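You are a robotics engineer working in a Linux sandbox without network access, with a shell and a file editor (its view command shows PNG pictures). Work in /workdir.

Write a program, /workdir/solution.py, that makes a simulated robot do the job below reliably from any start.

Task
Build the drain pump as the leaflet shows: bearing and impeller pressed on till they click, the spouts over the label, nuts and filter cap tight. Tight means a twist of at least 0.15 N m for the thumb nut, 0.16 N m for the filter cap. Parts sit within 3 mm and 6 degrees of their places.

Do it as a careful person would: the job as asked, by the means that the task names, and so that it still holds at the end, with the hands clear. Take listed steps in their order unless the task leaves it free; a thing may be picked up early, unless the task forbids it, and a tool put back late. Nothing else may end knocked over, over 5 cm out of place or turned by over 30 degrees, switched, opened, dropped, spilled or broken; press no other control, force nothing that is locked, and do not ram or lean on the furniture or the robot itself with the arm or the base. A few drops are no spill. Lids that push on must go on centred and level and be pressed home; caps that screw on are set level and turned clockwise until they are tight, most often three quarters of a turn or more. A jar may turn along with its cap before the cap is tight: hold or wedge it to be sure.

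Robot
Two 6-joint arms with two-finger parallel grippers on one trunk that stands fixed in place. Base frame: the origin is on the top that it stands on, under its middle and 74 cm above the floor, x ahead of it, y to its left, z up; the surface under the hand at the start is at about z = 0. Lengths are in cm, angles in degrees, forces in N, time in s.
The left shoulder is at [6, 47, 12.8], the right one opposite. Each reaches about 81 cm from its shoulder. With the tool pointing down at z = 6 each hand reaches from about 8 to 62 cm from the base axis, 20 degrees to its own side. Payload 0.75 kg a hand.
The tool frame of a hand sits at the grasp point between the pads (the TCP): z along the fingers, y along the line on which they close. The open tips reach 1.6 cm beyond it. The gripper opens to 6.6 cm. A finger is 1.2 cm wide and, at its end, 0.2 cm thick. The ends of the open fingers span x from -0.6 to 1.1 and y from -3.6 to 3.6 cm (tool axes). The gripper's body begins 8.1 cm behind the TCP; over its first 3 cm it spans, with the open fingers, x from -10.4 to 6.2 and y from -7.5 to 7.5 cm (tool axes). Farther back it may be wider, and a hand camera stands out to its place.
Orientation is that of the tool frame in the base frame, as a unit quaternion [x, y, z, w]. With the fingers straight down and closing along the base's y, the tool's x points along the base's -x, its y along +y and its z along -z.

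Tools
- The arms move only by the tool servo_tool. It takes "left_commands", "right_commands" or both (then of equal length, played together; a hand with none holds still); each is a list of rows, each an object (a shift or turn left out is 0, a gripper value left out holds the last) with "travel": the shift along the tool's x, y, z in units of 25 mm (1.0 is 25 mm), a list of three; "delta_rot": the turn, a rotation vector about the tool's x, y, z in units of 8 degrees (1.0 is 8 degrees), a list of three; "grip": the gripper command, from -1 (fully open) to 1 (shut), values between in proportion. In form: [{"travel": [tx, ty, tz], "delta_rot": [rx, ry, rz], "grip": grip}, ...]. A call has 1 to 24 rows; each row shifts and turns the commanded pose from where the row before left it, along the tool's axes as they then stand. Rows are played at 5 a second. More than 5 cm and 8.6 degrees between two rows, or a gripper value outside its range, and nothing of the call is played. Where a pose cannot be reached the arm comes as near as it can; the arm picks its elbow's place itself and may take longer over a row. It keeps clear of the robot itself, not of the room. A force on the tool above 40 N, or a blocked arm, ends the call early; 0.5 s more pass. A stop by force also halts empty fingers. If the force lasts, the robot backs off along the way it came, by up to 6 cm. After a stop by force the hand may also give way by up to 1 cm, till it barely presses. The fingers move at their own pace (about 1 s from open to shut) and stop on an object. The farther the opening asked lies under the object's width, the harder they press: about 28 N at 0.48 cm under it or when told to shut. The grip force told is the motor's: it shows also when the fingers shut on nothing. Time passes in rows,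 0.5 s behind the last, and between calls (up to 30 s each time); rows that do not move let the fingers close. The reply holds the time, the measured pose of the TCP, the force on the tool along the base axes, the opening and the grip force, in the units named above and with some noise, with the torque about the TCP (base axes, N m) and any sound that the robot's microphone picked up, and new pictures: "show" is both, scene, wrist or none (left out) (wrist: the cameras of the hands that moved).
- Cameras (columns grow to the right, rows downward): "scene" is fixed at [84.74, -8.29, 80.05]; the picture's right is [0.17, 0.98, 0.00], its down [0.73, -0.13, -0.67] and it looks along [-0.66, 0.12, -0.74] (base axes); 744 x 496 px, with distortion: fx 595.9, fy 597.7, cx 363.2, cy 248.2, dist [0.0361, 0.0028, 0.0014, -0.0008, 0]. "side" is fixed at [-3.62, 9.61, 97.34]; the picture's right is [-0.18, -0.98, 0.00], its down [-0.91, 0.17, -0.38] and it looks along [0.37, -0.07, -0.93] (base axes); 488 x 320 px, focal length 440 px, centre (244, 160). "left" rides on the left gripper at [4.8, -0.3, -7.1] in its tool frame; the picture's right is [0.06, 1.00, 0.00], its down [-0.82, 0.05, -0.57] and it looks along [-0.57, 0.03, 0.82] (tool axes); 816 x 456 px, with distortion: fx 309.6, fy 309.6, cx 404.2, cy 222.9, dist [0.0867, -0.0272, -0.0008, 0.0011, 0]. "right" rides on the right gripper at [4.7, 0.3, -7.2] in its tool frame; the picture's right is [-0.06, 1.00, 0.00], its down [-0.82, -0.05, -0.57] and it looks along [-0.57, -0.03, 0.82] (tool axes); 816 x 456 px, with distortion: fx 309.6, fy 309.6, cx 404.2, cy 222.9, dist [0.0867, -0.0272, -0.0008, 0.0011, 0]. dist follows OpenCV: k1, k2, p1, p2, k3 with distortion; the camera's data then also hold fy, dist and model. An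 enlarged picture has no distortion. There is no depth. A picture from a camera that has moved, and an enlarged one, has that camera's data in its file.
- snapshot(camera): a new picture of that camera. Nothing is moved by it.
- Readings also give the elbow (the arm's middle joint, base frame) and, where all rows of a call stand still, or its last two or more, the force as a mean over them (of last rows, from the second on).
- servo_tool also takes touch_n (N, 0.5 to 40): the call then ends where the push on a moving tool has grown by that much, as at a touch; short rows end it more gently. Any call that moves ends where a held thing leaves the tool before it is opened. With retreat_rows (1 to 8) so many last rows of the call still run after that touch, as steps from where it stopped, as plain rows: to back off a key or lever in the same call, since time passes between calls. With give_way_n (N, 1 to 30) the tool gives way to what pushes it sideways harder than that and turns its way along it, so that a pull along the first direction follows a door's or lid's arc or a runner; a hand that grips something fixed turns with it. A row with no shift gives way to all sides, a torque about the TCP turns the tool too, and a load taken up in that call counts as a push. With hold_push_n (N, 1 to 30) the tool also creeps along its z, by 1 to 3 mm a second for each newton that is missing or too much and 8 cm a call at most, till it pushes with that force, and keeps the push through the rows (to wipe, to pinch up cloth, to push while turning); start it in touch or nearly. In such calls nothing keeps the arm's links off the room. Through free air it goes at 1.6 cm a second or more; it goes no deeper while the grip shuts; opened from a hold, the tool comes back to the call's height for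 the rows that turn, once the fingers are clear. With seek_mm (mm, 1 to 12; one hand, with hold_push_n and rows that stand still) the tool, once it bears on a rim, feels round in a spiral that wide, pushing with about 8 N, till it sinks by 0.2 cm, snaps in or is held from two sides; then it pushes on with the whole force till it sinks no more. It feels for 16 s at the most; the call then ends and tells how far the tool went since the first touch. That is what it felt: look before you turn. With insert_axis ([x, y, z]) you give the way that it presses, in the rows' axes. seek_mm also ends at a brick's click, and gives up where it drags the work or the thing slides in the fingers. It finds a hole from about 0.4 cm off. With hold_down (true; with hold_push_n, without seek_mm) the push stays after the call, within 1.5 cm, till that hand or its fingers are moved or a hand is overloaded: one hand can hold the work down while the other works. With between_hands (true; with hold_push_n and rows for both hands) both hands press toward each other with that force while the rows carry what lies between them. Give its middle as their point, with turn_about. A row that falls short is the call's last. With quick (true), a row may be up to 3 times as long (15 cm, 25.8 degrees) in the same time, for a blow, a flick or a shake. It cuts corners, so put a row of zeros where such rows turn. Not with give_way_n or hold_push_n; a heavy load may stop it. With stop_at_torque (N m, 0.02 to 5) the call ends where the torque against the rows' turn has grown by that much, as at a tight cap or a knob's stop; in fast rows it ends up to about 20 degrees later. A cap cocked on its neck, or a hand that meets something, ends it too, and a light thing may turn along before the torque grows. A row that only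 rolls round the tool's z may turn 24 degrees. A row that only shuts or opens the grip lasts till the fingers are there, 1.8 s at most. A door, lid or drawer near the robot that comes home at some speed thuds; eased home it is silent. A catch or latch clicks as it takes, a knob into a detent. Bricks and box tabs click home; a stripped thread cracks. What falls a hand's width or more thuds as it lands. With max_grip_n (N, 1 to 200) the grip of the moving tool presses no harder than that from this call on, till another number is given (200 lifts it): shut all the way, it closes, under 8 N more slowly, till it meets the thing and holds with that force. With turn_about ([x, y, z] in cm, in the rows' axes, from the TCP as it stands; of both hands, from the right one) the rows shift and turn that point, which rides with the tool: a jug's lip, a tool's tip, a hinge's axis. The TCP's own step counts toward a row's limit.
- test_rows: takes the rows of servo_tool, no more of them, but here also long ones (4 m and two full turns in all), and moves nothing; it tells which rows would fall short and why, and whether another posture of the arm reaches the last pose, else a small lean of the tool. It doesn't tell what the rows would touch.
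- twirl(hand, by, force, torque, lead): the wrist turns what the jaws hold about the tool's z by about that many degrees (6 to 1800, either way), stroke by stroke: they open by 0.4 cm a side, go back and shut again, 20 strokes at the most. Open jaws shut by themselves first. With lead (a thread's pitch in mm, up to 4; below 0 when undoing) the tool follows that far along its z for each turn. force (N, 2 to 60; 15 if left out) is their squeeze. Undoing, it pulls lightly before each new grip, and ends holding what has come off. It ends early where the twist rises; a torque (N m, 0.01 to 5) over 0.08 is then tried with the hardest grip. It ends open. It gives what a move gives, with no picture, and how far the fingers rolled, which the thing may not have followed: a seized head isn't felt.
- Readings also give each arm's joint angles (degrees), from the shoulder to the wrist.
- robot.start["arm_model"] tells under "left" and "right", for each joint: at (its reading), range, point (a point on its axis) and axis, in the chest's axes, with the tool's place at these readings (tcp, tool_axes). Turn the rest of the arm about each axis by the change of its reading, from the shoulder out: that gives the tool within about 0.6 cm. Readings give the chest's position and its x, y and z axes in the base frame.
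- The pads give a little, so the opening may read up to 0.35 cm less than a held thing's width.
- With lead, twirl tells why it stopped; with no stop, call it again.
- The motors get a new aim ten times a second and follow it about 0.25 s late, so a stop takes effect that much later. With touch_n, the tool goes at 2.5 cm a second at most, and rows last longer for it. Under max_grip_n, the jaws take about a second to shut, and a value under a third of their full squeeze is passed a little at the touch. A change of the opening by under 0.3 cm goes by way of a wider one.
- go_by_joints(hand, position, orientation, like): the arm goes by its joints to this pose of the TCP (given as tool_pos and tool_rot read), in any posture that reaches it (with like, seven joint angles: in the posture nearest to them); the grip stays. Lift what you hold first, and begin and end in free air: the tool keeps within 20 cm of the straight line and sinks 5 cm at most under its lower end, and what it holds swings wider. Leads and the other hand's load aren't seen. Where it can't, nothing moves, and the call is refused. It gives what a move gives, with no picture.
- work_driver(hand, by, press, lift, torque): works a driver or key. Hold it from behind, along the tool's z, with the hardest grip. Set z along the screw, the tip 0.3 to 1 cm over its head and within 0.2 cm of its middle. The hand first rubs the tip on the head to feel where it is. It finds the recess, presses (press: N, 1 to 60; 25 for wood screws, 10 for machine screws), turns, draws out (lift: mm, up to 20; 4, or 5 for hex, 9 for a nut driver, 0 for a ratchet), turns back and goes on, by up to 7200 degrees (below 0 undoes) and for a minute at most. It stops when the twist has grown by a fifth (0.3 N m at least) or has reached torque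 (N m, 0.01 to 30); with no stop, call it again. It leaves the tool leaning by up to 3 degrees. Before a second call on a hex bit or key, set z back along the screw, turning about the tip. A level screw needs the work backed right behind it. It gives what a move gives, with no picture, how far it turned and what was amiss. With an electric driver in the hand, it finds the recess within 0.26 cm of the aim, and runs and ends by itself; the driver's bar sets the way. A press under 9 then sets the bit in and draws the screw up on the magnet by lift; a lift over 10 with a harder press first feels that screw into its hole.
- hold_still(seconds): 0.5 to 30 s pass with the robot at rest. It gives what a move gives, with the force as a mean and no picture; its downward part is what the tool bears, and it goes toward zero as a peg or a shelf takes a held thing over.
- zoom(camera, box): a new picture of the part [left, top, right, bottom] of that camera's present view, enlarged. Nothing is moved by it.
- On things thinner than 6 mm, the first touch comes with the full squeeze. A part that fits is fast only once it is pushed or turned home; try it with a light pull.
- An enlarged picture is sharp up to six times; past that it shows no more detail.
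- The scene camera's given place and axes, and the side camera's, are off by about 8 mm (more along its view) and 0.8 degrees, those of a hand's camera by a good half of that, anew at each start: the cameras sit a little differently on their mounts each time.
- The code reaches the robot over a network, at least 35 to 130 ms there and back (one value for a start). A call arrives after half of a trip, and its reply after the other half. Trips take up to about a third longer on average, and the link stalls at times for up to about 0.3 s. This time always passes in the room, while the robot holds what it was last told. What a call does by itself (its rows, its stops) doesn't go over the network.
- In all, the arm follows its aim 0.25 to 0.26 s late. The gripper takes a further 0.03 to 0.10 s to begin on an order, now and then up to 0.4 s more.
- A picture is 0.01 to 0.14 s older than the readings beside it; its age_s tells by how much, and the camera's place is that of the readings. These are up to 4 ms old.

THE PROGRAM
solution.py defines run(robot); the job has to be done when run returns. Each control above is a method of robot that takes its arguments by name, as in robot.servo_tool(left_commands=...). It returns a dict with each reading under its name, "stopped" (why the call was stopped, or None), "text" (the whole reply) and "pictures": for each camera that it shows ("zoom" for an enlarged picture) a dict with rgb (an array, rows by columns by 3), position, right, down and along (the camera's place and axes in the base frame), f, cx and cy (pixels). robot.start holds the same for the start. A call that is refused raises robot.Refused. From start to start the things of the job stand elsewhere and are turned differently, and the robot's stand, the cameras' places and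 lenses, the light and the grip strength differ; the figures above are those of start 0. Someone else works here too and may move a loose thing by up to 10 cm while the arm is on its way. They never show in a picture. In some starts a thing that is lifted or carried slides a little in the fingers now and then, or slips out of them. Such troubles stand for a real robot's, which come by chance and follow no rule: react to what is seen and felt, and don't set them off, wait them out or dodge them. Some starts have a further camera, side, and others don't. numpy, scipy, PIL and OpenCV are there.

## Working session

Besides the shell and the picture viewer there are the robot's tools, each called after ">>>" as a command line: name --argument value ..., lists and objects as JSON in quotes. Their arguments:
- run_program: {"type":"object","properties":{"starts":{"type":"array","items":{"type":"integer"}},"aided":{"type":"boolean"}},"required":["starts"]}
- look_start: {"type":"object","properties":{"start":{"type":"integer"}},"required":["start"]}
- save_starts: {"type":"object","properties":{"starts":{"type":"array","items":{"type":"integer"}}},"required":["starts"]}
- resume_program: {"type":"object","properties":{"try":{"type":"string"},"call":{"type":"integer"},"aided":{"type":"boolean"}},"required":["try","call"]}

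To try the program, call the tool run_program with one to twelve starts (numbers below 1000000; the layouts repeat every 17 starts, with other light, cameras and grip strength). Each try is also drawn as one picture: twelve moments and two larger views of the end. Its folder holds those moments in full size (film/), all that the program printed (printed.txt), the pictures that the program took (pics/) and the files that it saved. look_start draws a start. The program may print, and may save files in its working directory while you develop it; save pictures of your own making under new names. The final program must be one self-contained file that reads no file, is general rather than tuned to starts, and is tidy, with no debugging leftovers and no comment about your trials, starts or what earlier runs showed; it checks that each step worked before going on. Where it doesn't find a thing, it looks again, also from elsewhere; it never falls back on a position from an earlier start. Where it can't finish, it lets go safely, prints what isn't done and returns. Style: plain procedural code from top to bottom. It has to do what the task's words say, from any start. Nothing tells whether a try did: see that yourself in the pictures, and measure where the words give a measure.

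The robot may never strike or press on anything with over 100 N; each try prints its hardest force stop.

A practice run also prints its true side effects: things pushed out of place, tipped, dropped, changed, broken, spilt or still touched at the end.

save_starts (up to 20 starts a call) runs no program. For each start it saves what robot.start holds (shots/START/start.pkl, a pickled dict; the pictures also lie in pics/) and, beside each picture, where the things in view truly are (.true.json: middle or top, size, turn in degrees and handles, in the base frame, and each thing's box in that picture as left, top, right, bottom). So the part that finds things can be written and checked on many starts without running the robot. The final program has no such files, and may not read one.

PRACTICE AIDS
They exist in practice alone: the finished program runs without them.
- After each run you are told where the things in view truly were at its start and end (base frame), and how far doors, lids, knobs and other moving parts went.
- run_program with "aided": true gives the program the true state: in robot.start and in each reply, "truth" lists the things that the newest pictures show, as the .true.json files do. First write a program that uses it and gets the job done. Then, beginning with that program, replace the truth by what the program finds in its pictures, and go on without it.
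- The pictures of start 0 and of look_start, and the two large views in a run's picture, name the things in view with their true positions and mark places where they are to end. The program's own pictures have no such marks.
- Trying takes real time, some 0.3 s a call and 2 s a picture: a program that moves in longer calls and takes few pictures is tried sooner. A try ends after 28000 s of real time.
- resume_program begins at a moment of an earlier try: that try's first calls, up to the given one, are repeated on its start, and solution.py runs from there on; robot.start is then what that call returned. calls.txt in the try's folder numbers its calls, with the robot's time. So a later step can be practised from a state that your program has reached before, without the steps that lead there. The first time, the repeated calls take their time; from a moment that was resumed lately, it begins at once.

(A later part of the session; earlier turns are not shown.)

View /workdir/pics/m.png

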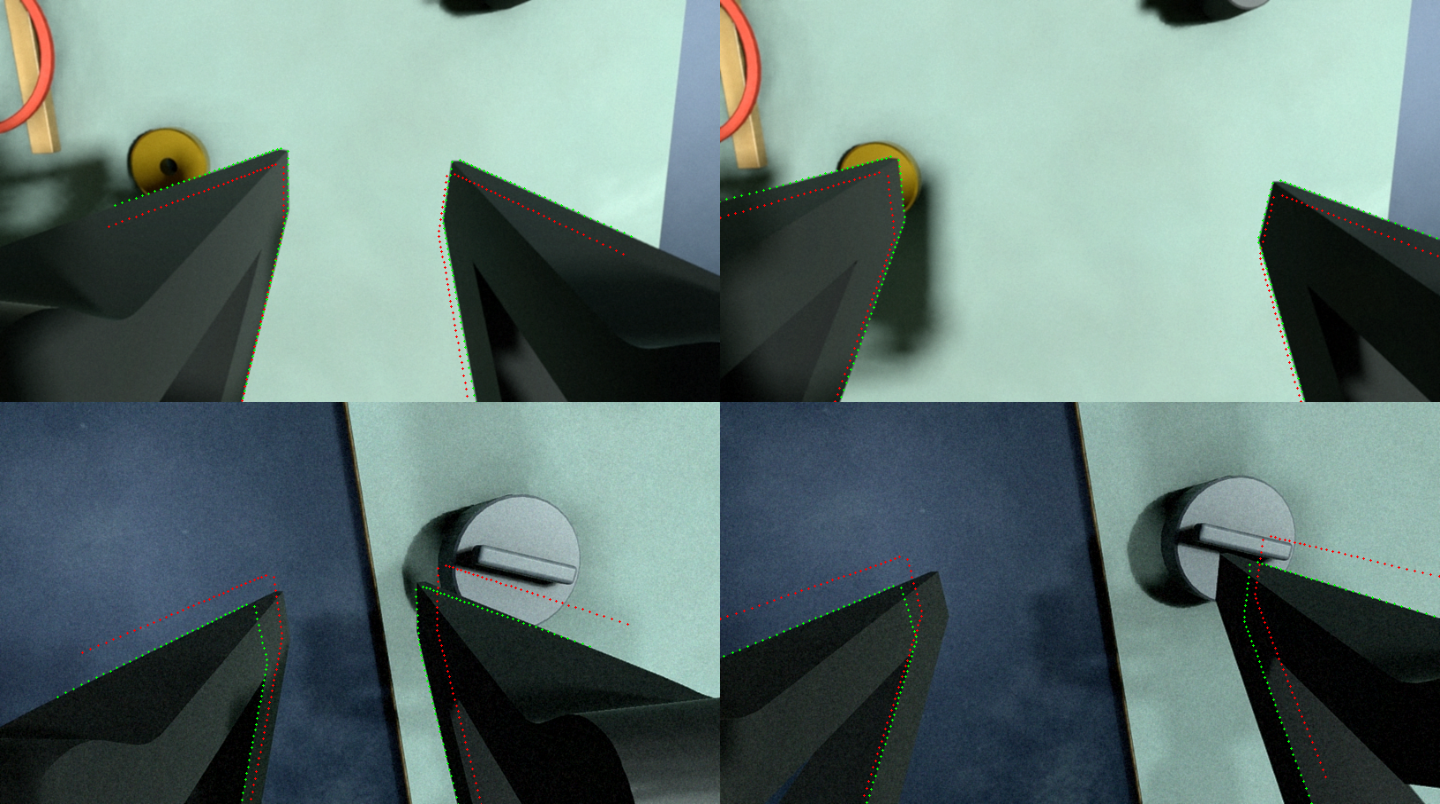

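```bash
cd /workdir && ls && wc -l src/*.py && cat src/f_see.py
```

```text
a.pkl
b.pkl
build.sh
cal.pkl
camtrack.py
cs.py
dev.py
dimfit.py
ds.pkl
ds.py
ds2.pkl
ds2.py
ds3.py
ds4.py
ds5.pkl
ds5.py
ds6.py
ds7.py
ed.py
exp
final_032.py
hs.py
ins.py
lg.sh
lint.py
mock.py
mont.py
motor_fit.pkl
mounts.pkl
mounts.py
mv.py
nl.sh
nutv.py
old
ov.py
pics
pmodels.py
rc.py
resume.sh
rp.py
rt.py
rt2.py
rt3.py
rt4.py
rt5.py
runs
sh.py
shots
shrink.py
solution.py
sp.py
src
src_020
src_022
src_023
src_024
src_025
src_026
src_027
src_029
src_030
src_031
src_032
st.py
st2.py
st3.py
start0
t1.py
t10.py
t11.py
t12.py
t13.py
t14.py
t15.py
t16.py
t2.py
t3.py
t4.py
t5.py
t6.py
t7.py
t8.py
t9.py
tv.py
two.py
yaw.py
    90 src/a_head.py
   113 src/b_geom.py
   101 src/c_models.py
   235 src/d_fit.py
   187 src/e_arm.py
   291 src/f_see.py
   129 src/g_room.py
   287 src/h_find.py
   317 src/i_hand.py
   340 src/j_fit.py
    74 src/k_main.py
    67 src/trace.py
  2231 total
# ---------------------------------------------------------------- measuring parts and calibrating the arms on them

BOARD_TOP = 0.9
BOARD_EDGE = 21.0
WORKPLACE = shift(23.5, 0, BOARD_TOP)
ARM_ERRORS = np.r_[1.5, 0.7, 0.7, 3.5, 2.5, 3.0, [0.5] * 3, np.radians([0.45] * 3)]


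def eye_of(arm, read_joints):
    """The camera's true pose, and the twist (point, turn, shift) that each of the arm's errors gives it."""
    tool, axes = chain(arm, read_joints + arm['errors'][:6])
    eye = tool @ nudged(arm['mount'], arm['errors'][6:])
    twists = [(point, np.radians(axis), np.zeros(3)) for point, axis in axes]
    twists += [(eye[:3, 3], np.zeros(3), axis) for axis in tool[:3, :3].T]
    twists += [(eye[:3, 3], axis, np.zeros(3)) for axis in tool[:3, :3].T]
    return tool, eye, np.array(twists)


def error_slopes(twists, place):
    """How a thing seen at this place moves with each of the arm's errors."""
    return np.c_[np.cross(twists[:, 1], place - twists[:, 0]) + twists[:, 2], twists[:, 1]].T


def move_mark(part, pose, doubt):
    """Starts a new landmark for a part that has been found, or may have moved, within doubt (cm) of a pose."""
    level = part['kind'] != 'ring' and pose[0, 3] > BOARD_EDGE and tilt(pose) < 8 and pose[2, 3] < BOARD_TOP + 2
    part['mark'] = {'kind': part['kind'], 'pose': pose, 'doubt': doubt, 'level': level, 'column': None}
    part['seat'] = None


def suspect(part, pose, doubt=0.5):
    """Takes a part to be near a pose until a close look has made sure of it."""
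    move_mark(part, pose, doubt)
    part['checked'] = False


def lose(part, place):
    """Forgets where a part is, but for a place at which to begin the search."""
    part['mark'], part['seat'], part['job']['hint'] = None, None, place[:2]


def carrier(part):
    """The motor for a part that is seated on it, or else the part itself."""
    return part if part['seat'] is None else part['job']['motor']


def located(part):
    return carrier(part)['mark'] is not None


def pose_of(part):
    return part['mark']['pose'] if part['seat'] is None else pose_of(part['job']['motor']) @ part['seat']


def points_of(part):
    return apply(pose_of(part), part['model']['points'][::3])


def distance(a, b):
    """The distance of two poses along the board."""
    return np.linalg.norm(a[:2, 3] - b[:2, 3])


def adjust(job):
    """Finds the arms' errors and the landmarks' poses that agree best with all sightings."""
    arms, marks = job['arms'], job['marks']
    size = 24 + 6 * len(marks)
    for round_ in range(5):
        normal, pull = np.zeros((size, size)), np.zeros(size)
        terms = [(np.arange(12) + 12 * k, np.eye(12), arm['errors'], np.diag(ARM_ERRORS ** -2.0), np.inf)
                 for k, arm in enumerate(arms)]
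        for mark in marks:
            pose, columns = mark['pose'], np.arange(6) + mark['column']
            terms.append((columns, np.eye(6), np.zeros(6), np.linalg.inv(spread(30, 30, 60, 60)), np.inf))
            if mark['level']:
                miss = np.r_[pose[2, 3] - BOARD_TOP, np.cross(UP, pose[:3, 2])[:2]]
                terms.append((columns[2:5], np.eye(3), miss, np.diag([300.0, 1e5, 1e5]), 4.0 if round_ else 400.0))
        for arm, joints, mark, seen, information in job['sightings']:
            tool, eye, twists = eye_of(arm, joints)
            slopes, axes = error_slopes(twists, (eye @ seen)[:3, 3]), np.kron(np.eye(2), eye[:3, :3])
            columns = np.arange(12) + 12 * (arm is arms[1])
            if mark is None:
                columns, slopes, miss = columns[6:], slopes[:, 6:], step_between(tool, eye @ seen)
            else:
                columns, slopes = np.r_[columns, np.arange(6) + mark['column']], np.c_[slopes, -np.eye(6)]
                miss = step_between(mark['pose'], eye @ seen)
            terms.append((columns, slopes, miss, axes @ information @ axes.T, 12.0 if round_ else 1000.0))
        for columns, slopes, miss, information, tolerance in terms:
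            weighted = slopes.T @ information / (1 + miss @ information @ miss / tolerance)
            normal[np.ix_(columns, columns)] += weighted @ slopes
            pull[columns] -= weighted @ miss
        step = np.linalg.solve(normal, pull)
        for k, arm in enumerate(arms):
            arm['errors'] = arm['errors'] + step[12 * k:12 * k + 12]
        for mark in marks:
            mark['pose'] = nudged(mark['pose'], step[mark['column']:mark['column'] + 6])
    job['covariance'] = np.linalg.inv(normal)


def note_sighting(arm, view, mark, fit):
    """Adds a fit of a landmark (or, with no mark, of the arm's own fingers) to the sightings."""
    job = arm['job']
    if mark is not None and mark['column'] is None:
        mark['column'], mark['pose'] = 24 + 6 * len(job['marks']), fit['pose']
        job['marks'].append(mark)
    ray = fit['pose'][:3, 3] - view['pose'][:3, 3]
    large = mark is None or SYMMETRY[mark['kind']] == 360
    noise = spread(0.03, 0.03, 0.25, 0.2) if large else spread(0.04, 0.04, 1, 1)
    noise[:3, :3] += (0.006 if large else 0.015) ** 2 * np.outer(ray, ray)
    information = np.linalg.inv(np.linalg.inv(fit['information'] + 1e-3 * np.eye(6)) + noise)
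    axes = np.kron(np.eye(2), view['pose'][:3, :3])
    seen = inverse(view['pose']) @ fit['pose']
    job['sightings'].append((arm, view['joints'], mark, seen, axes.T @ information @ axes))
    adjust(job)


def has_seen(arm, part):
    return any(seer is arm and mark is part['mark'] for seer, _, mark, _, _ in arm['job']['sightings'])


def doubt_about(arm, mark):
    """Covariance of where the arm's camera will find a landmark."""
    job = arm['job']
    slopes = error_slopes(eye_of(arm, joints_of(arm) - arm['errors'][:6])[2], mark['pose'][:3, 3])
    columns = np.arange(12) + 12 * (arm is job['arms'][1])
    own = spread(0.15, 0.15, 0.7, 0.7)
    if mark['column'] is None:
        own = spread(mark['doubt'], 0.15 if mark['level'] else 0.5, 0.7 if mark['level'] else 8, 5)
    else:
        columns, slopes = np.r_[columns, np.arange(6) + mark['column']], np.c_[slopes, -np.eye(6)]
    return own + slopes @ job['covariance'][np.ix_(columns, columns)] @ slopes.T


def hand_view(arm, picture):
    """A picture of the hand's camera, with the calibrated pose of the camera and the fingers as a screen."""
    view = make_view(picture)
    view['joints'] = solve_joints(arm, view['pose'] @ inverse(arm['mount']))
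    view['tool'], view['pose'], _ = eye_of(arm, view['joints'])
    view['screens'] = [(finger_screen(reading(arm, 'finger_gap')), view['tool'])]
    return view


def zoom_on(job, camera, lens, points, margin):
    """An enlarged picture of the points with a margin (cm) round them."""
    plain = (np.clip(project(lens, points), 0, lens['size']) - lens['centre']) / lens['f']
    squares = (plain ** 2).sum(axis=1, keepdims=True)
    pixels = lens['centre'] + lens['f'] * plain * (1 + lens['bulge'][0] * squares + lens['bulge'][1] * squares ** 2)
    border = margin * lens['f'] / np.linalg.norm(points.mean(axis=0) - lens['pose'][:3, 3])
    low, high = np.maximum(pixels.min(axis=0) - border, 0), np.minimum(pixels.max(axis=0) + border, lens['size'])
    half = lens['size'] * np.clip(((high - low) / lens['size']).max(), 1 / 5, 0.9) / 2
    middle = np.clip((low + high) / 2, half, lens['size'] - half)
    frame = [int(round(value)) for value in (*(middle - half), *(middle + half))]
    return call(job, 'zoom', camera=camera, box=frame)['pictures']['zoom']


def hand_lens(arm, tool):
    """The hand camera's data with the tool at a pose."""
    return arm['lens'] | {'pose': tool @ nudged(arm['mount'], arm['errors'][6:])}


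def close_up(arm, points, margin):
    return hand_view(arm, zoom_on(arm['job'], arm['name'], hand_lens(arm, tool_pose(arm)), points, margin))


def calibrate_fingers(arm):
    """Finds the camera's place on the hand from where it shows the fingers."""
    for gap in (2.4, 5.5):
        model = finger_outline(set_gap(arm, gap))
        view = close_up(arm, apply(tool_pose(arm), [TIP + (0, 3.6, 0), TIP - (0, 3.6, 0)]), 1.8)
        view['screens'] = []
        fit = search(model, [view['tool'] @ shift(z=z) for z in (0, -0.6, 0.6)], spread(0.6, 0.6, 0.6, 0.6), view, 1.6)
        trace('fingers', view, [(model, fit['pose'])], fit)  # DEV
        if fit['score'] > 0.6:
            note_sighting(arm, view, None, fit)


def resting_parts(job):
    return [part for part in job['parts']
            if located(part) and all(arm['held'] is not carrier(part) for arm in job['arms'])]


def screens_near(job, part):
    """The models and poses of the other things that may hide some of a part."""
    screens = [(arm['held']['model'], tool_pose(arm) @ arm['hold']) for arm in job['arms'] if arm['held']]
    return screens + [(other['model'], pose_of(other)) for other in resting_parts(job)
                      if other is not part and distance(pose_of(other), pose_of(part)) < 14]


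def flipped(model, pose):
    """The pose turned end for end about the middle of the model's widest section."""
    radii = np.hypot(*model['points'][:, :2].T)
    heights = model['points'][radii > 0.9 * radii.max(), 2]
    return pose @ shift(z=heights.min() + heights.max()) @ turn('x', 180)


def nearest_twin(kind, pose, reference):
    """Of the poses in which a part looks the same, the one turned least from the reference."""
    if kind in ('ring', 'collar') and tilt(pose) > 90:
        pose = flipped(MODELS[kind], pose)
    angle = heading(pose[:3, :3].T @ reference[:3, 0])
    return pose @ turn('z', angle - (wrapped(angle, SYMMETRY[kind]) if SYMMETRY[kind] else 0))


def mistakes(kind, pose):
    """The other poses of a part that may be taken for this one: a third of a turn round, or upside down."""
    return [pose @ turn('z', 120), pose @ turn('z', 240)] if SYMMETRY[kind] == 360 else [flipped(MODELS[kind], pose)]


def leaning(model, pose, angle):
    """A pose of a model, and the same leant about its middle in six directions."""
    middle = shift(*middle_of(model))
    return [pose] + [pose @ middle @ turn('z', way) @ turn('y', angle) @ turn('z', -way) @ inverse(middle)
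                     for way in range(0, 360, 60)]


def look(arm, part):
    """Measures a part from where the hand stands; gives the proof of its being about where it was expected, or 0."""
    kind, mark, model = part['kind'], part['mark'], part['model']
    covariance, screens = doubt_about(arm, mark), screens_near(arm['job'], part)
    slack = float(np.clip(2.8 * np.sqrt(np.linalg.eigvalsh(covariance[:3, :3])[-1]), 0.6, 8))
    unsure = np.degrees(np.sqrt(covariance[3, 3] + covariance[4, 4])) > 3
    spins = [0]
    if mark['column'] is None and SYMMETRY[kind] and mark['doubt'] > 0.3:
        widest = 5 * int(np.ceil(3 * mark['doubt']))
        spins = range(-widest, widest + 1, 5) if SYMMETRY[kind] == 360 else range(0, SYMMETRY[kind], 6)
    guesses = [mark['pose'] @ turn('z', spin) for spin in spins] + (leaning(model, mark['pose'], 7) if unsure else [])
    view = close_up(arm, points_of(part), 0.7 * slack + 0.3)
    fits = [fit for fit in matches(model, guesses, covariance, view, slack, screens)
            if slack < 2.5 or has_colour(kind, fit['pose'], view)]
    if fits and (slack > 2.5 or unsure or not part['checked']):
        rough = max(fits, key=lambda fit: fit['proof'])
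        trace('rough ' + kind, view, [(model, rough['pose'])], rough, mark['pose'])  # DEV
        rivals = [rough['pose']] + ([] if part['checked'] else mistakes(kind, rough['pose']))
        view = close_up(arm, np.vstack([apply(pose, model['points']) for pose in rivals]), 0.8)
        fits = [search(model, leaning(model, pose, 4) if unsure else [pose], covariance, view, 0.8, screens)
                for pose in rivals]
        log('   rivals', *[float(fit['proof']) for fit in fits])  # DEV
        fits.sort(key=lambda fit: -fit['proof'])
    trace(kind, view, [(model, fit['pose']) for fit in fits[:1]], *((fits[0], mark['pose']) if fits else ()))  # DEV
    if not fits or fits[0]['score'] < (0.3 if 45 < tilt(mark['pose']) < 135 else 0.42) or fits[0]['proof'] < 0.15:
        return 0.0
    fit = fits[0] | {'pose': nearest_twin(kind, fits[0]['pose'], mark['pose'])}
    moved = distance(fit['pose'], mark['pose']) > slack or tilt(inverse(mark['pose']) @ fit['pose']) > 20
    if mark['column'] is None or moved:
        move_mark(part, fit['pose'], 0.3)
    note_sighting(arm, view, part['mark'], fit)
    return fit['proof']


def look_afresh(arm, part, doubts=(0.3, 2.0)):
    """Measures a part that may have shifted, ever more widely; a part that isn't there counts as lost."""
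    for doubt in doubts:
        move_mark(part, pose_of(part), doubt)
        if look(arm, part):
            return True
    lose(part, pose_of(part)[:3, 3])
    return False


def look_at_held(arm):
    """Measures how the part sits in the fingers; tells whether it was found there."""
    model = arm['held']['model']
    view = close_up(arm, apply(tool_pose(arm) @ arm['hold'], model['points']), 0.7)
    for slack, angles in ((0.5, (0, -5, 5)), (0.95, range(-24, 25, 6))):
        guesses = [view['tool'] @ shift(*TIP) @ turn('y', angle) @ shift(*-TIP) @ arm['hold'] for angle in angles]
        fit = search(model, guesses, spread(0.3, 0.3, 4, 4), view, slack)
        trace('held ' + arm['held']['kind'], view, [(model, fit['pose'])], fit, view['tool'] @ arm['hold'])  # DEV
        if fit['score'] > 0.4 and fit['count'] > 40:
            arm['hold'] = inverse(view['tool']) @ fit['pose']
            return True
    return False


def look_at_fitted(arm, part, doubt=0.08):
    """Measures a part on the pump near its seat; gives its pose in the seat's frame, or None."""
    kind, model = part['kind'], part['model']
    expected, screens = pose_of(part), screens_near(arm['job'], part)
    view = close_up(arm, apply(expected, model['points']), 1.6)
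    spins = range(0, SYMMETRY[kind], 15) if 0 < SYMMETRY[kind] < 360 else [0]
    near = [expected @ shift(z=rise) @ turn('z', spin) for rise in (0, 0.6, 1.4) for spin in spins]
    far = [pose for rise in (0.3, 1.6, 4) for spin in spins
           for pose in leaning(model, expected @ shift(z=rise) @ turn('z', spin), 8)]
    for guesses, covariance, slack in ((near, spread(doubt, 0.6, 2, 6), 0.7), (far, spread(0.3, 0.8, 6, 6), 0.95)):
        fit = search(model, guesses, covariance, view, slack, screens)
        trace('fitted ' + kind, view, [(model, fit['pose'])], fit, expected)  # DEV
        pose = inverse(expected) @ fit['pose']
        if fit['score'] > (0.4 if fit['count'] > 200 else 0.45) and fit['count'] > 25 and pose[2, 3] > -0.7:
            return pose
    return None
```

```bash
cd /workdir && cat t16.py && cat build.sh && cat src/a_head.py
```

```text
import pickle, glob, json, numpy as np, cv2
from final_032 import *
np.set_printoptions(precision=2, suppress=True, linewidth=200)
M=pickle.load(open('mounts.pkl','rb'))
fs=sorted(glob.glob('runs/032_start106/pics/*_zoom.json'))[:4]
ims=[]
for f,a,gap in zip(fs,('left','left','right','right'),(2.4,5.5,2.4,5.5)):
    p=json.load(open(f)); p['rgb']=cv2.imread(f[:-4]+'png')[:,:,::-1]
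    v=make_view(p); tool=v['pose']@inverse(M[106,a][0]); model=finger_outline(gap)
    fit=search(model,[tool@shift(z=z) for z in (0,-0.6,0.6)],spread(.6,.6,.6,.6),v,1.6)
    print(a,gap,round(fit['score'],2),fit['count'],step_between(np.eye(4),inverse(tool)@fit['pose'])*[1,1,1,57,57,57])
    im=np.clip(p['rgb'][:,:,::-1]*1.8,0,255).astype('uint8').copy()
    for pose,c in((tool,(0,0,255)),(fit['pose'],(0,255,0))):
        for x,y in project(v,apply(pose,model['points'])): cv2.circle(im,(int(x),int(y)),1,c,-1)
    ims.append(cv2.resize(im,(720,402)))
cv2.imwrite('pics/m.png',np.vstack([np.hstack(ims[:2]),np.hstack(ims[2:])]))
#!/bin/sh
# build.sh [exp] : dev build ; build.sh final : clean build
cd /workdir
if [ "$1" = final ]; then cat src/[a-k]_*.py | grep -v '# DEV$' > solution.py
else cat src/[a-k]_*.py src/trace.py ${1:+exp/$1.py} > solution.py; fi
python -c "import ast;ast.parse(open('solution.py').read())" && wc -l solution.py
"""Builds the drain pump: rotor, bearing, impeller, seal ring, housing, thumb nuts, filter and cap.

Every part is located by fitting a 3-D model of its edges to the pictures. Lengths are in cm, angles in degrees;
a pose is a 4 x 4 matrix.
"""
from functools import partial

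import cv2
import numpy as np
from scipy.ndimage import gaussian_filter1d
from scipy.spatial import ConvexHull, KDTree
from scipy.spatial.transform import Rotation

UP = np.array([0.0, 0.0, 1.0])


# ---------------------------------------------------------------- poses

def shift(x=0.0, y=0.0, z=0.0):
    pose = np.eye(4)
    pose[:3, 3] = x, y, z
    return pose


def turn(axis, degrees):
    i, j = {'x': (1, 2), 'y': (2, 0), 'z': (0, 1)}[axis]
    pose = np.eye(4)
    pose[i, i] = pose[j, j] = np.cos(np.radians(degrees))
    pose[j, i] = np.sin(np.radians(degrees))
    pose[i, j] = -pose[j, i]
    return pose


def unit(vector):
    return np.asarray(vector, float) / (np.linalg.norm(vector, axis=-1, keepdims=True) + 1e-12)


def inverse(pose):
    result = np.eye(4)
    result[:3, :3] = pose[:3, :3].T
    result[:3, 3] = -pose[:3, :3].T @ pose[:3, 3]
    return result


def apply(pose, points):
    return np.asarray(points, float) @ pose[:3, :3].T + pose[:3, 3]


def nudged(pose, step):
    """The pose shifted by step[:3] and turned about its own origin by the rotation vector step[3:] (radians)."""
    result = pose.copy()
    result[:3, :3] = Rotation.from_rotvec(step[3:]).as_matrix() @ pose[:3, :3]
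    result[:3, 3] += step[:3]
    return result


def step_between(start, end):
    return np.r_[end[:3, 3] - start[:3, 3], Rotation.from_matrix(end[:3, :3] @ start[:3, :3].T).as_rotvec()]


def cross_matrix(v):
    return np.array([[0, -v[2], v[1]], [v[2], 0, -v[0]], [-v[1], v[0], 0.0]])


def wrapped(angle, period=360.0):
    return (angle + period / 2) % period - period / 2


def angle_between(a, b):
    return np.degrees(np.arctan2(np.linalg.norm(np.cross(a, b)), np.dot(a, b)))


def heading(vector):
    return np.degrees(np.arctan2(vector[1], vector[0]))


def tilt(pose):
    return angle_between(pose[:3, 2], UP)


def swung(pose, old, new):
    """The pose turned about its origin by the least rotation that takes the direction old to new."""
    return nudged(pose, np.r_[0, 0, 0, unit(np.cross(old, new)) * np.radians(angle_between(old, new))])


def spread(across, height, lean, spin):
    """Covariance of a pose from its standard deviations in cm and degrees."""
    return np.diag(np.r_[across, across, height, np.radians([lean, lean, spin])] ** 2)
```

```bash
cd /workdir && cat src/d_fit.py && cat src/b_geom.py
```

```text
# ---------------------------------------------------------------- fitting models to pictures

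def camera_pose(picture):
    pose = shift(*picture['position'])
    pose[:3, :3] = Rotation.from_matrix(np.c_[picture['right'], picture['down'], picture['along']]).as_matrix()
    return pose


def make_lens(picture):
    """A camera's data."""
    return {'pose': camera_pose(picture), 'f': float(picture['f']), 'size': np.array(np.shape(picture['rgb'])[1::-1]),
            'centre': np.array([picture['cx'], picture['cy']]) - 0.5,
            'bulge': np.zeros(5) if picture.get('dist') is None else np.asarray(picture['dist'], float)}


def make_view(picture):
    """An undistorted picture with its camera's data and the level of its grain."""
    image, lens = np.asarray(picture['rgb'], np.float32), make_lens(picture)
    if lens['bulge'].any():
        matrix = np.array([[lens['f'], 0, lens['centre'][0]], [0, lens['f'], lens['centre'][1]], [0, 0, 1]])
        image = cv2.undistort(image, matrix, lens['bulge'])
    soft = cv2.GaussianBlur(image, (0, 0), 1.0)
    grain = np.percentile(np.linalg.norm(soft[:, 2:] - soft[:, :-2], axis=2)[::3, ::3], 50) / 2
    return lens | {'image': image, 'grain': max(grain, 0.3), 'fields': {}, 'screens': []}


def project(view, points):
    local = apply(inverse(view['pose']), points)
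    return view['centre'] + view['f'] * local[..., :2] / np.maximum(local[..., 2:], 0.1)


def in_view(view, points, margin=0):
    pixels = project(view, points)
    return ((pixels >= margin) & (pixels <= view['size'] - 1 - margin)).all(axis=-1)


def sight_line(view, pixel):
    return view['pose'][:3, :3] @ unit(np.r_[(np.asarray(pixel) - view['centre']) / view['f'], 1])


def edge_pixels(view, pose, points, tangents):
    """Pixels and unit normals of edge points."""
    pixels = project(view, apply(pose, points))
    along = unit(project(view, apply(pose, points + 0.01 * tangents)) - pixels)
    return pixels, np.c_[-along[:, 1], along[:, 0]]


def sample(image, pixels):
    pixels = pixels.astype(np.float32)
    return cv2.remap(image, pixels[..., 0], pixels[..., 1], cv2.INTER_LINEAR, borderMode=cv2.BORDER_REPLICATE)


def edges_across(view, pixels, normals, reach):
    """Offsets along the normals and weights of the clearest edges within reach of each pixel."""
    offsets = np.arange(-reach - 3, reach + 4)
    line = pixels[:, None] + offsets[None, :, None] * normals[:, None]
    side = np.c_[normals[:, 1], -normals[:, 0]][:, None]
    strips = [sample(view['image'], line + k * side) for k in (-3, -1.5, 0, 1.5, 3)]
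    across = np.linalg.norm(gaussian_filter1d(sum(strips) / 5, 1.0, axis=1, order=1), axis=2)
    along = np.linalg.norm(gaussian_filter1d((strips[3] + strips[4] - strips[0] - strips[1]) / 9, 1.0, axis=1), axis=2)
    left, mid, right = across[:, 2:-4], across[:, 3:-3], across[:, 4:-2]
    clear = np.maximum(mid - 1.5 * along[:, 3:-3] - 0.6 * view['grain'], 0) * ((mid > left) & (mid >= right))
    best = np.argsort(-clear, axis=1)[:, :5]
    left, mid, right, clear = (np.take_along_axis(v, best, axis=1) for v in (left, mid, right, clear))
    places = best - reach + np.clip(0.5 * (left - right) / np.minimum(left - 2 * mid + right, -1e-6), -0.5, 0.5)
    return places, clear / (clear + 1.2 * view['grain'])


def edge_jacobian(view, pose, points, normals):
    """How far each edge point moves along its normal (pixels) for a step of the pose."""
    world = apply(pose, points)
    local = apply(inverse(view['pose']), world)
    slope = np.c_[normals, -(normals * local[:, :2]).sum(axis=1) / local[:, 2]] * view['f'] / local[:, 2:]
    slope = slope @ view['pose'][:3, :3].T
    return np.c_[slope, np.cross(world - pose[:3, 3], slope)]


def proof_of(pixels, normals, matched, apart):
    """How surely matched edge points show a thing: crowded ones count as one, and all directions must match."""
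    shares = np.minimum(3 / KDTree(pixels).query_ball_point(pixels, 1.5 * apart, return_length=True), 1)
    weighted = normals.T * shares
    by_direction = np.linalg.solve(weighted @ normals + np.eye(2), weighted * matched @ normals)
    weakest = np.linalg.eigvals(by_direction).real.min()
    return (np.average(matched, weights=shares) + weakest) / 2 * min(shares.sum() / 150, 1)


def no_fit(pose):
    return {'pose': pose, 'information': np.zeros((6, 6)), 'score': 0.0, 'proof': 0.0, 'count': 0}


def refine(model, prior, covariance, view, screens, stages):
    """Pulls the model's edges onto the picture's; gives the pose, its information matrix and how well it matches."""
    stiffness, pose, fit = np.linalg.inv(covariance), prior, no_fit(prior)
    for reach in stages:
        points, tangents = visible_edges(model, pose, view, [*view['screens'], *screens])
        if len(points) < 12:
            return fit
        pixels, normals = edge_pixels(view, pose, points, tangents)
        places, weights = edges_across(view, pixels, normals, reach)
        jacobian = edge_jacobian(view, pose, points, normals)
        away, step = step_between(prior, pose), np.zeros(6)
        for sigma in np.geomspace(reach / 2.2, max(reach / 8, 0.7), 12):
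            misses = places - (jacobian @ step)[:, None]
            pull = weights * np.exp(-0.5 * (misses / sigma) ** 2)
            total = pull.sum(axis=1)
            trust = total / (total + 0.15) * min(1.0, 60 / len(points)) / sigma ** 2
            information = jacobian.T @ (jacobian * trust[:, None])
            wanted = (pull * places).sum(axis=1) / (total + 1e-9)
            step = np.linalg.solve(information + stiffness, jacobian.T @ (trust * wanted) - stiffness @ away)
        pose = nudged(pose, step)
        nearness = np.exp(-0.5 * ((places - (jacobian @ step)[:, None]) / 1.2) ** 2)
        apart = model['spacing'] * view['f'] / np.linalg.norm(pose[:3, 3] - view['pose'][:3, 3])
        fit = {'pose': pose, 'information': information, 'score': (weights * nearness).max(axis=1).mean(),
               'proof': proof_of(pixels, normals, (weights ** 0.6 * nearness).max(axis=1), apart), 'count': len(points)}
    return fit


def edge_field(view, scale):
    """Edge directions (as doubled angles) of the reduced picture, each with a strength between 0 and 1."""
    if scale not in view['fields']:
        image = cv2.resize(view['image'], None, fx=1 / scale, fy=1 / scale, interpolation=cv2.INTER_AREA)
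        image = cv2.GaussianBlur(image, (0, 0), 0.8)
        gx, gy = (cv2.Scharr(image, cv2.CV_32F, *order) / 32 for order in ((1, 0), (0, 1)))
        power = (gx * gx + gy * gy).sum(axis=2)
        floor = (2.2 * view['grain'] / scale ** 0.5) ** 2 + (0.025 * image.mean(axis=2)) ** 2
        weight = 1 / (power + floor + 0.5 * cv2.GaussianBlur(power, (0, 0), 2.5))
        view['fields'][scale] = np.dstack([(gx * gx - gy * gy).sum(axis=2) * weight,
                                           2 * (gx * gy).sum(axis=2) * weight]).astype(np.float32)
    return view['fields'][scale]


def direction_maps(view, scale):
    """How well (in hundredths) the edge at each pixel of the reduced picture agrees with each of 12 directions."""
    if ('maps', scale) not in view['fields']:
        field = edge_field(view, scale)
        strength = np.linalg.norm(field, axis=2)
        maps = []
        for angle in np.arange(12) * np.pi / 6:
            agreement = np.maximum(field @ np.float32([np.cos(angle), np.sin(angle)]), 0) / (strength + 1e-6)
            maps.append(cv2.GaussianBlur(strength * (agreement ** 4 - 0.15), (0, 0), 0.7))
        view['fields']['maps', scale] = np.rint(100 * np.stack(maps)).astype(np.int16)
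    return view['fields']['maps', scale]


def slide_scores(view, pixels, normals, scale, reach, strict):
    """How well the edge points match when slid by each offset within reach (pixels of the reduced picture).

    A strict match needs the edges across the prevailing direction as well as those along it.
    """
    maps = direction_maps(view, scale)
    cells = np.round((pixels + 0.5) / scale - 0.5).astype(int)
    bins = np.round(np.arctan2(normals[:, 1], normals[:, 0]) * 12 / np.pi).astype(int) % 12
    entries = np.unique(np.c_[cells, bins], axis=0)
    entries = entries[np.linspace(0, len(entries) - 1, min(len(entries), 300)).astype(int)]
    doubled = np.exp(1j * np.pi / 6 * entries[:, 2])
    across = ((doubled * doubled.sum().conjugate()).real < 0).astype(int)
    sums = np.zeros((2, 2 * reach + 1, 2 * reach + 1), np.int16)
    for (x, y, direction), group in zip(entries, across):
        x0, y0 = max(x - reach, 0), max(y - reach, 0)
        patch = maps[direction, y0:max(y + reach + 1, 0), x0:max(x + reach + 1, 0)]
        sums[group, y0 - y + reach:, x0 - x + reach:][:patch.shape[0], :patch.shape[1]] += patch
    sums = sums.astype(np.float32) / 100
    weakest = np.minimum(sums[0] / (len(across) - across.sum() + 1), sums[1] / (across.sum() + 1))
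    scores = sums.sum(axis=0) / len(entries)
    return (0.65 * scores + 0.35 * weakest).astype(np.float32) if strict else scores


def peaks(scores, count, apart):
    """The best local maxima as (value, (column, row))."""
    rows, columns = np.nonzero(scores >= cv2.dilate(scores, np.ones((2 * apart + 1,) * 2, np.uint8)))
    order = np.argsort(-scores[rows, columns])[:count]
    return [(float(scores[rows[k], columns[k]]), np.array([columns[k], rows[k]])) for k in order]


def middle_of(model):
    return (model['points'].min(axis=0) + model['points'].max(axis=0)) * (0, 0, 0.5)


def matches(model, guesses, covariance, view, slack, screens=(), keep=4, likely=None):
    """Fits of the model from the guessed poses that match best when slid across the picture by up to slack (cm).

    In a wide search, likely tells which poses are worth a fit, and only a few are tried at any one place.
    """
    eye, middle = view['pose'][:3, 3], middle_of(model)
    per_cm = view['f'] / np.linalg.norm(apply(guesses[0], middle) - eye)
    width = np.ptp(model['points'], axis=0)[:2].mean()
    scale = int(np.clip(round(per_cm * width ** 0.5 / (32 if slack < 4 else 20)), 1, 8))
    reach = int(np.ceil(slack * per_cm / scale))
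    found = []
    for guess in guesses:
        screening = [*view['screens'], *screens] if slack < 1 else screens if slack < 4 else ()
        points, tangents = visible_edges(model, guess, view, screening, -reach * scale // 2)
        if len(points) < 12:
            continue
        scores = slide_scores(view, *edge_pixels(view, guess, points, tangents), scale, reach, bool(likely))
        found += [(value, guess, (cell - reach) * scale) for value, cell in peaks(scores, 3, 3)
                  if not likely or value > 0.08]
    poses, examined = [], []
    for value, guess, offset in sorted(found, key=lambda entry: -entry[0]):
        centre = apply(guess, middle)
        pixel = project(view, centre) + offset
        rivals = [(apart, other) for place, other in examined if (apart := np.linalg.norm(pixel - place) / per_cm) < 1]
        twins = [other for apart, other in rivals if apart < 0.25 and np.trace(other[:3, :3].T @ guess[:3, :3]) > 2.95]
        if likely and (twins or slack > 2 and len(rivals) >= 4):
            continue
        sideways = cross_matrix(sight_line(view, pixel))
        gain = covariance[:3, :3] @ sideways.T @ np.linalg.pinv(sideways @ covariance[:3, :3] @ sideways.T, 1e-6)
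        pose = shift(*gain @ sideways @ (eye - centre)) @ guess
        examined.append((pixel, guess))
        poses += [pose] if not likely or likely(pose) else []
        if len(poses) == keep or len(examined) == 6 * keep:
            break
    fits = [refine(model, pose, covariance, view, screens, (2 * scale + 4, scale + 4, 4, 3)) for pose in poses]
    return sorted(fits, key=lambda fit: -fit['score'] * fit['count'] / (fit['count'] + 30))


def search(model, guesses, covariance, view, slack, screens=()):
    """The best fit of the model from the guessed poses."""
    return (matches(model, guesses, covariance, view, slack, screens) + [no_fit(guesses[0])])[0]


def has_colour(kind, pose, view):
    """Whether the picture has a part's colour inside its outline."""
    eye, pixels = view['pose'][:3, 3], project(view, apply(pose, MODELS[kind]['points']))
    grid = np.stack(np.meshgrid(*np.linspace(pixels.min(axis=0), pixels.max(axis=0), 24).T), axis=2)
    far = apply(view['pose'], 200 * np.dstack([(grid - view['centre']) / view['f'], np.ones((24, 24))]).reshape(-1, 3))
    inside = hides(MODELS[kind], apply(inverse(pose), eye), apply(inverse(pose), far)) & in_view(view, far)
    for screen, place in view['screens']:
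        inside &= ~hides(screen, apply(inverse(place), eye), apply(inverse(place), far))
    if not inside.any():
        return False
    red, green, blue = np.log(np.median(sample(view['image'], grid).reshape(-1, 3)[inside], axis=0) + 4)
    return all(low < value < high for value, (low, high) in zip((red - green, blue - green), COLOURS.get(kind, GREY)))


# ---------------------------------------------------------------- solids and their visible edges

def lathe(profile, place=np.eye(4), smooth=()):
    """A turned solid; the profile runs through (radius, height) with the material on its left."""
    return {'profile': np.array(profile, float), 'place': place, 'smooth': smooth}


def block(corners, place=np.eye(4), drawn=True):
    """The convex solid spanned by the corners, with its planes and its sharp edges."""
    points = apply(place, corners)
    hull = ConvexHull(points)
    edges = []
    for face, neighbours in enumerate(hull.neighbors):
        for other in neighbours:
            if drawn and other > face and hull.equations[face, :3] @ hull.equations[other, :3] < 0.85:
                edges.append(sorted(set(hull.simplices[face]) & set(hull.simplices[other])))
    return {'planes': np.unique(hull.equations.round(6), axis=0), 'edges': [points[edge] for edge in sorted(edges)],
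            'corners': points}


def box(xs, ys, zs, place=np.eye(4), drawn=True):
    return block([(x, y, z) for x in xs for y in ys for z in zs], place, drawn)


def fractions(length, spacing, least=1):
    count = max(least, int(round(length / spacing)))
    return (np.arange(count) + 0.5) / count


def make_model(solids, spacing):
    """Collects the solids and samples points and tangents along their sharp edges."""
    points, tangents = [np.zeros((0, 3))], [np.zeros((0, 3))]
    for solid in solids:
        for a, b in solid.get('edges', ()):
            along = fractions(np.linalg.norm(b - a), spacing)[:, None]
            points.append(a + along * (b - a))
            tangents.append(np.tile(unit(b - a), (len(along), 1)))
        for index, (radius, height) in enumerate(solid.get('profile', ())):
            closing = index > 0 and np.allclose(solid['profile'][0], (radius, height))
            if radius > 0 and index not in solid['smooth'] and not closing:
                angle = 2 * np.pi * fractions(2 * np.pi * radius, spacing, 12)
                cos, sin, zero = np.cos(angle), np.sin(angle), np.zeros(len(angle))
                points.append(apply(solid['place'], np.c_[radius * cos, radius * sin, zero + height]))
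                tangents.append(np.c_[-sin, cos, zero] @ solid['place'][:3, :3].T)
    return {'solids': solids, 'spacing': spacing, 'points': np.vstack(points), 'tangents': np.vstack(tangents)}


def hides(model, eye, points):
    """Which of the points (in the model's frame) the model hides from the eye."""
    hidden = np.zeros(len(points), bool)
    reach = np.linalg.norm(eye - points, axis=1, keepdims=True)
    rays = (eye - points) / reach
    with np.errstate(divide='ignore', invalid='ignore'):
        for solid in model['solids']:
            if 'planes' in solid:
                normals, offsets = solid['planes'][:, :3], solid['planes'][:, 3]
                rate = rays @ normals.T + 1e-12
                crossing = -(points @ normals.T + offsets + 0.004) / rate
                enter = np.where(rate < 0, crossing, 0).max(axis=1, initial=0)
                hidden |= enter < np.minimum(np.where(rate > 0, crossing, np.inf).min(axis=1), reach[:, 0])
            if 'profile' not in solid:
                continue
            p, d = apply(inverse(solid['place']), points), rays @ solid['place'][:3, :3]
            (r0, z0), (dr, dz) = solid['profile'][:-1].T, np.diff(solid['profile'], axis=0).T
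            flat = np.abs(dz) < 1e-6
            slope = dr / np.where(flat, 1, dz)
            radius, growth = r0 + slope * (p[:, 2:] - z0), slope * d[:, 2:]
            a = d[:, :1] ** 2 + d[:, 1:2] ** 2 - growth ** 2
            b = p[:, :1] * d[:, :1] + p[:, 1:2] * d[:, 1:2] - radius * growth
            root = np.sqrt(b * b - a * (p[:, :1] ** 2 + p[:, 1:2] ** 2 - radius ** 2))
            for sign in (-1, 1):
                t = np.where(flat, (z0 - p[:, 2:]) / d[:, 2:], (-b + sign * root) / a)
                r = np.hypot(p[:, :1] + t * d[:, :1], p[:, 1:2] + t * d[:, 1:2])
                along = np.where(flat, (r - r0) / dr, (p[:, 2:] + t * d[:, 2:] - z0) / dz)
                hidden |= ((t > 0.02) & (t < reach) & (along >= 0) & (along <= 1)).any(axis=1)
    return hidden


def outlines(model, eye):
    """Points and tangents where the turned surfaces curve out of sight."""
    points, tangents = [np.zeros((0, 3))], [np.zeros((0, 3))]
    for solid in model['solids']:
        if 'profile' not in solid:
            continue
        x, y, z = apply(inverse(solid['place']), eye)
        for (r0, z0), (r1, z1) in zip(solid['profile'][:-1], solid['profile'][1:]):
            if z1 - z0 < 0.15 or max(r0, r1) == 0:
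                continue
            cosine = (r0 + (r1 - r0) / (z1 - z0) * (z - z0)) / max(np.hypot(x, y), 1e-6)
            for sign in (-1, 1) if abs(cosine) < 0.95 else ():
                angle = np.arctan2(y, x) + sign * np.arccos(cosine)
                ends = [(r * np.cos(angle), r * np.sin(angle), h) for r, h in ((r0, z0), (r1, z1))]
                a, b = apply(solid['place'], ends)
                along = fractions(z1 - z0, model['spacing'])[:, None]
                points.append(a + along * (b - a))
                tangents.append(np.tile(unit(b - a), (len(along), 1)))
    return np.vstack(points), np.vstack(tangents)


def visible_edges(model, pose, view, screens=(), margin=3):
    """The model's edge points and tangents (its own frame) that the view shows past the screens (model, pose)."""
    eye = apply(inverse(pose), view['pose'][:3, 3])
    points, tangents = (np.vstack(pair) for pair in zip((model['points'], model['tangents']), outlines(model, eye)))
    keep = np.abs((unit(eye - points) * tangents).sum(axis=1)) < 0.97
    if margin is not None:
        keep &= in_view(view, apply(pose, points), margin)
    points, tangents = points[keep], tangents[keep]
    for screen, place in [(model, pose), *screens]:
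        keep = ~hides(screen, apply(inverse(place), view['pose'][:3, 3]), apply(inverse(place) @ pose, points))
        points, tangents = points[keep], tangents[keep]
    return points, tangents
```

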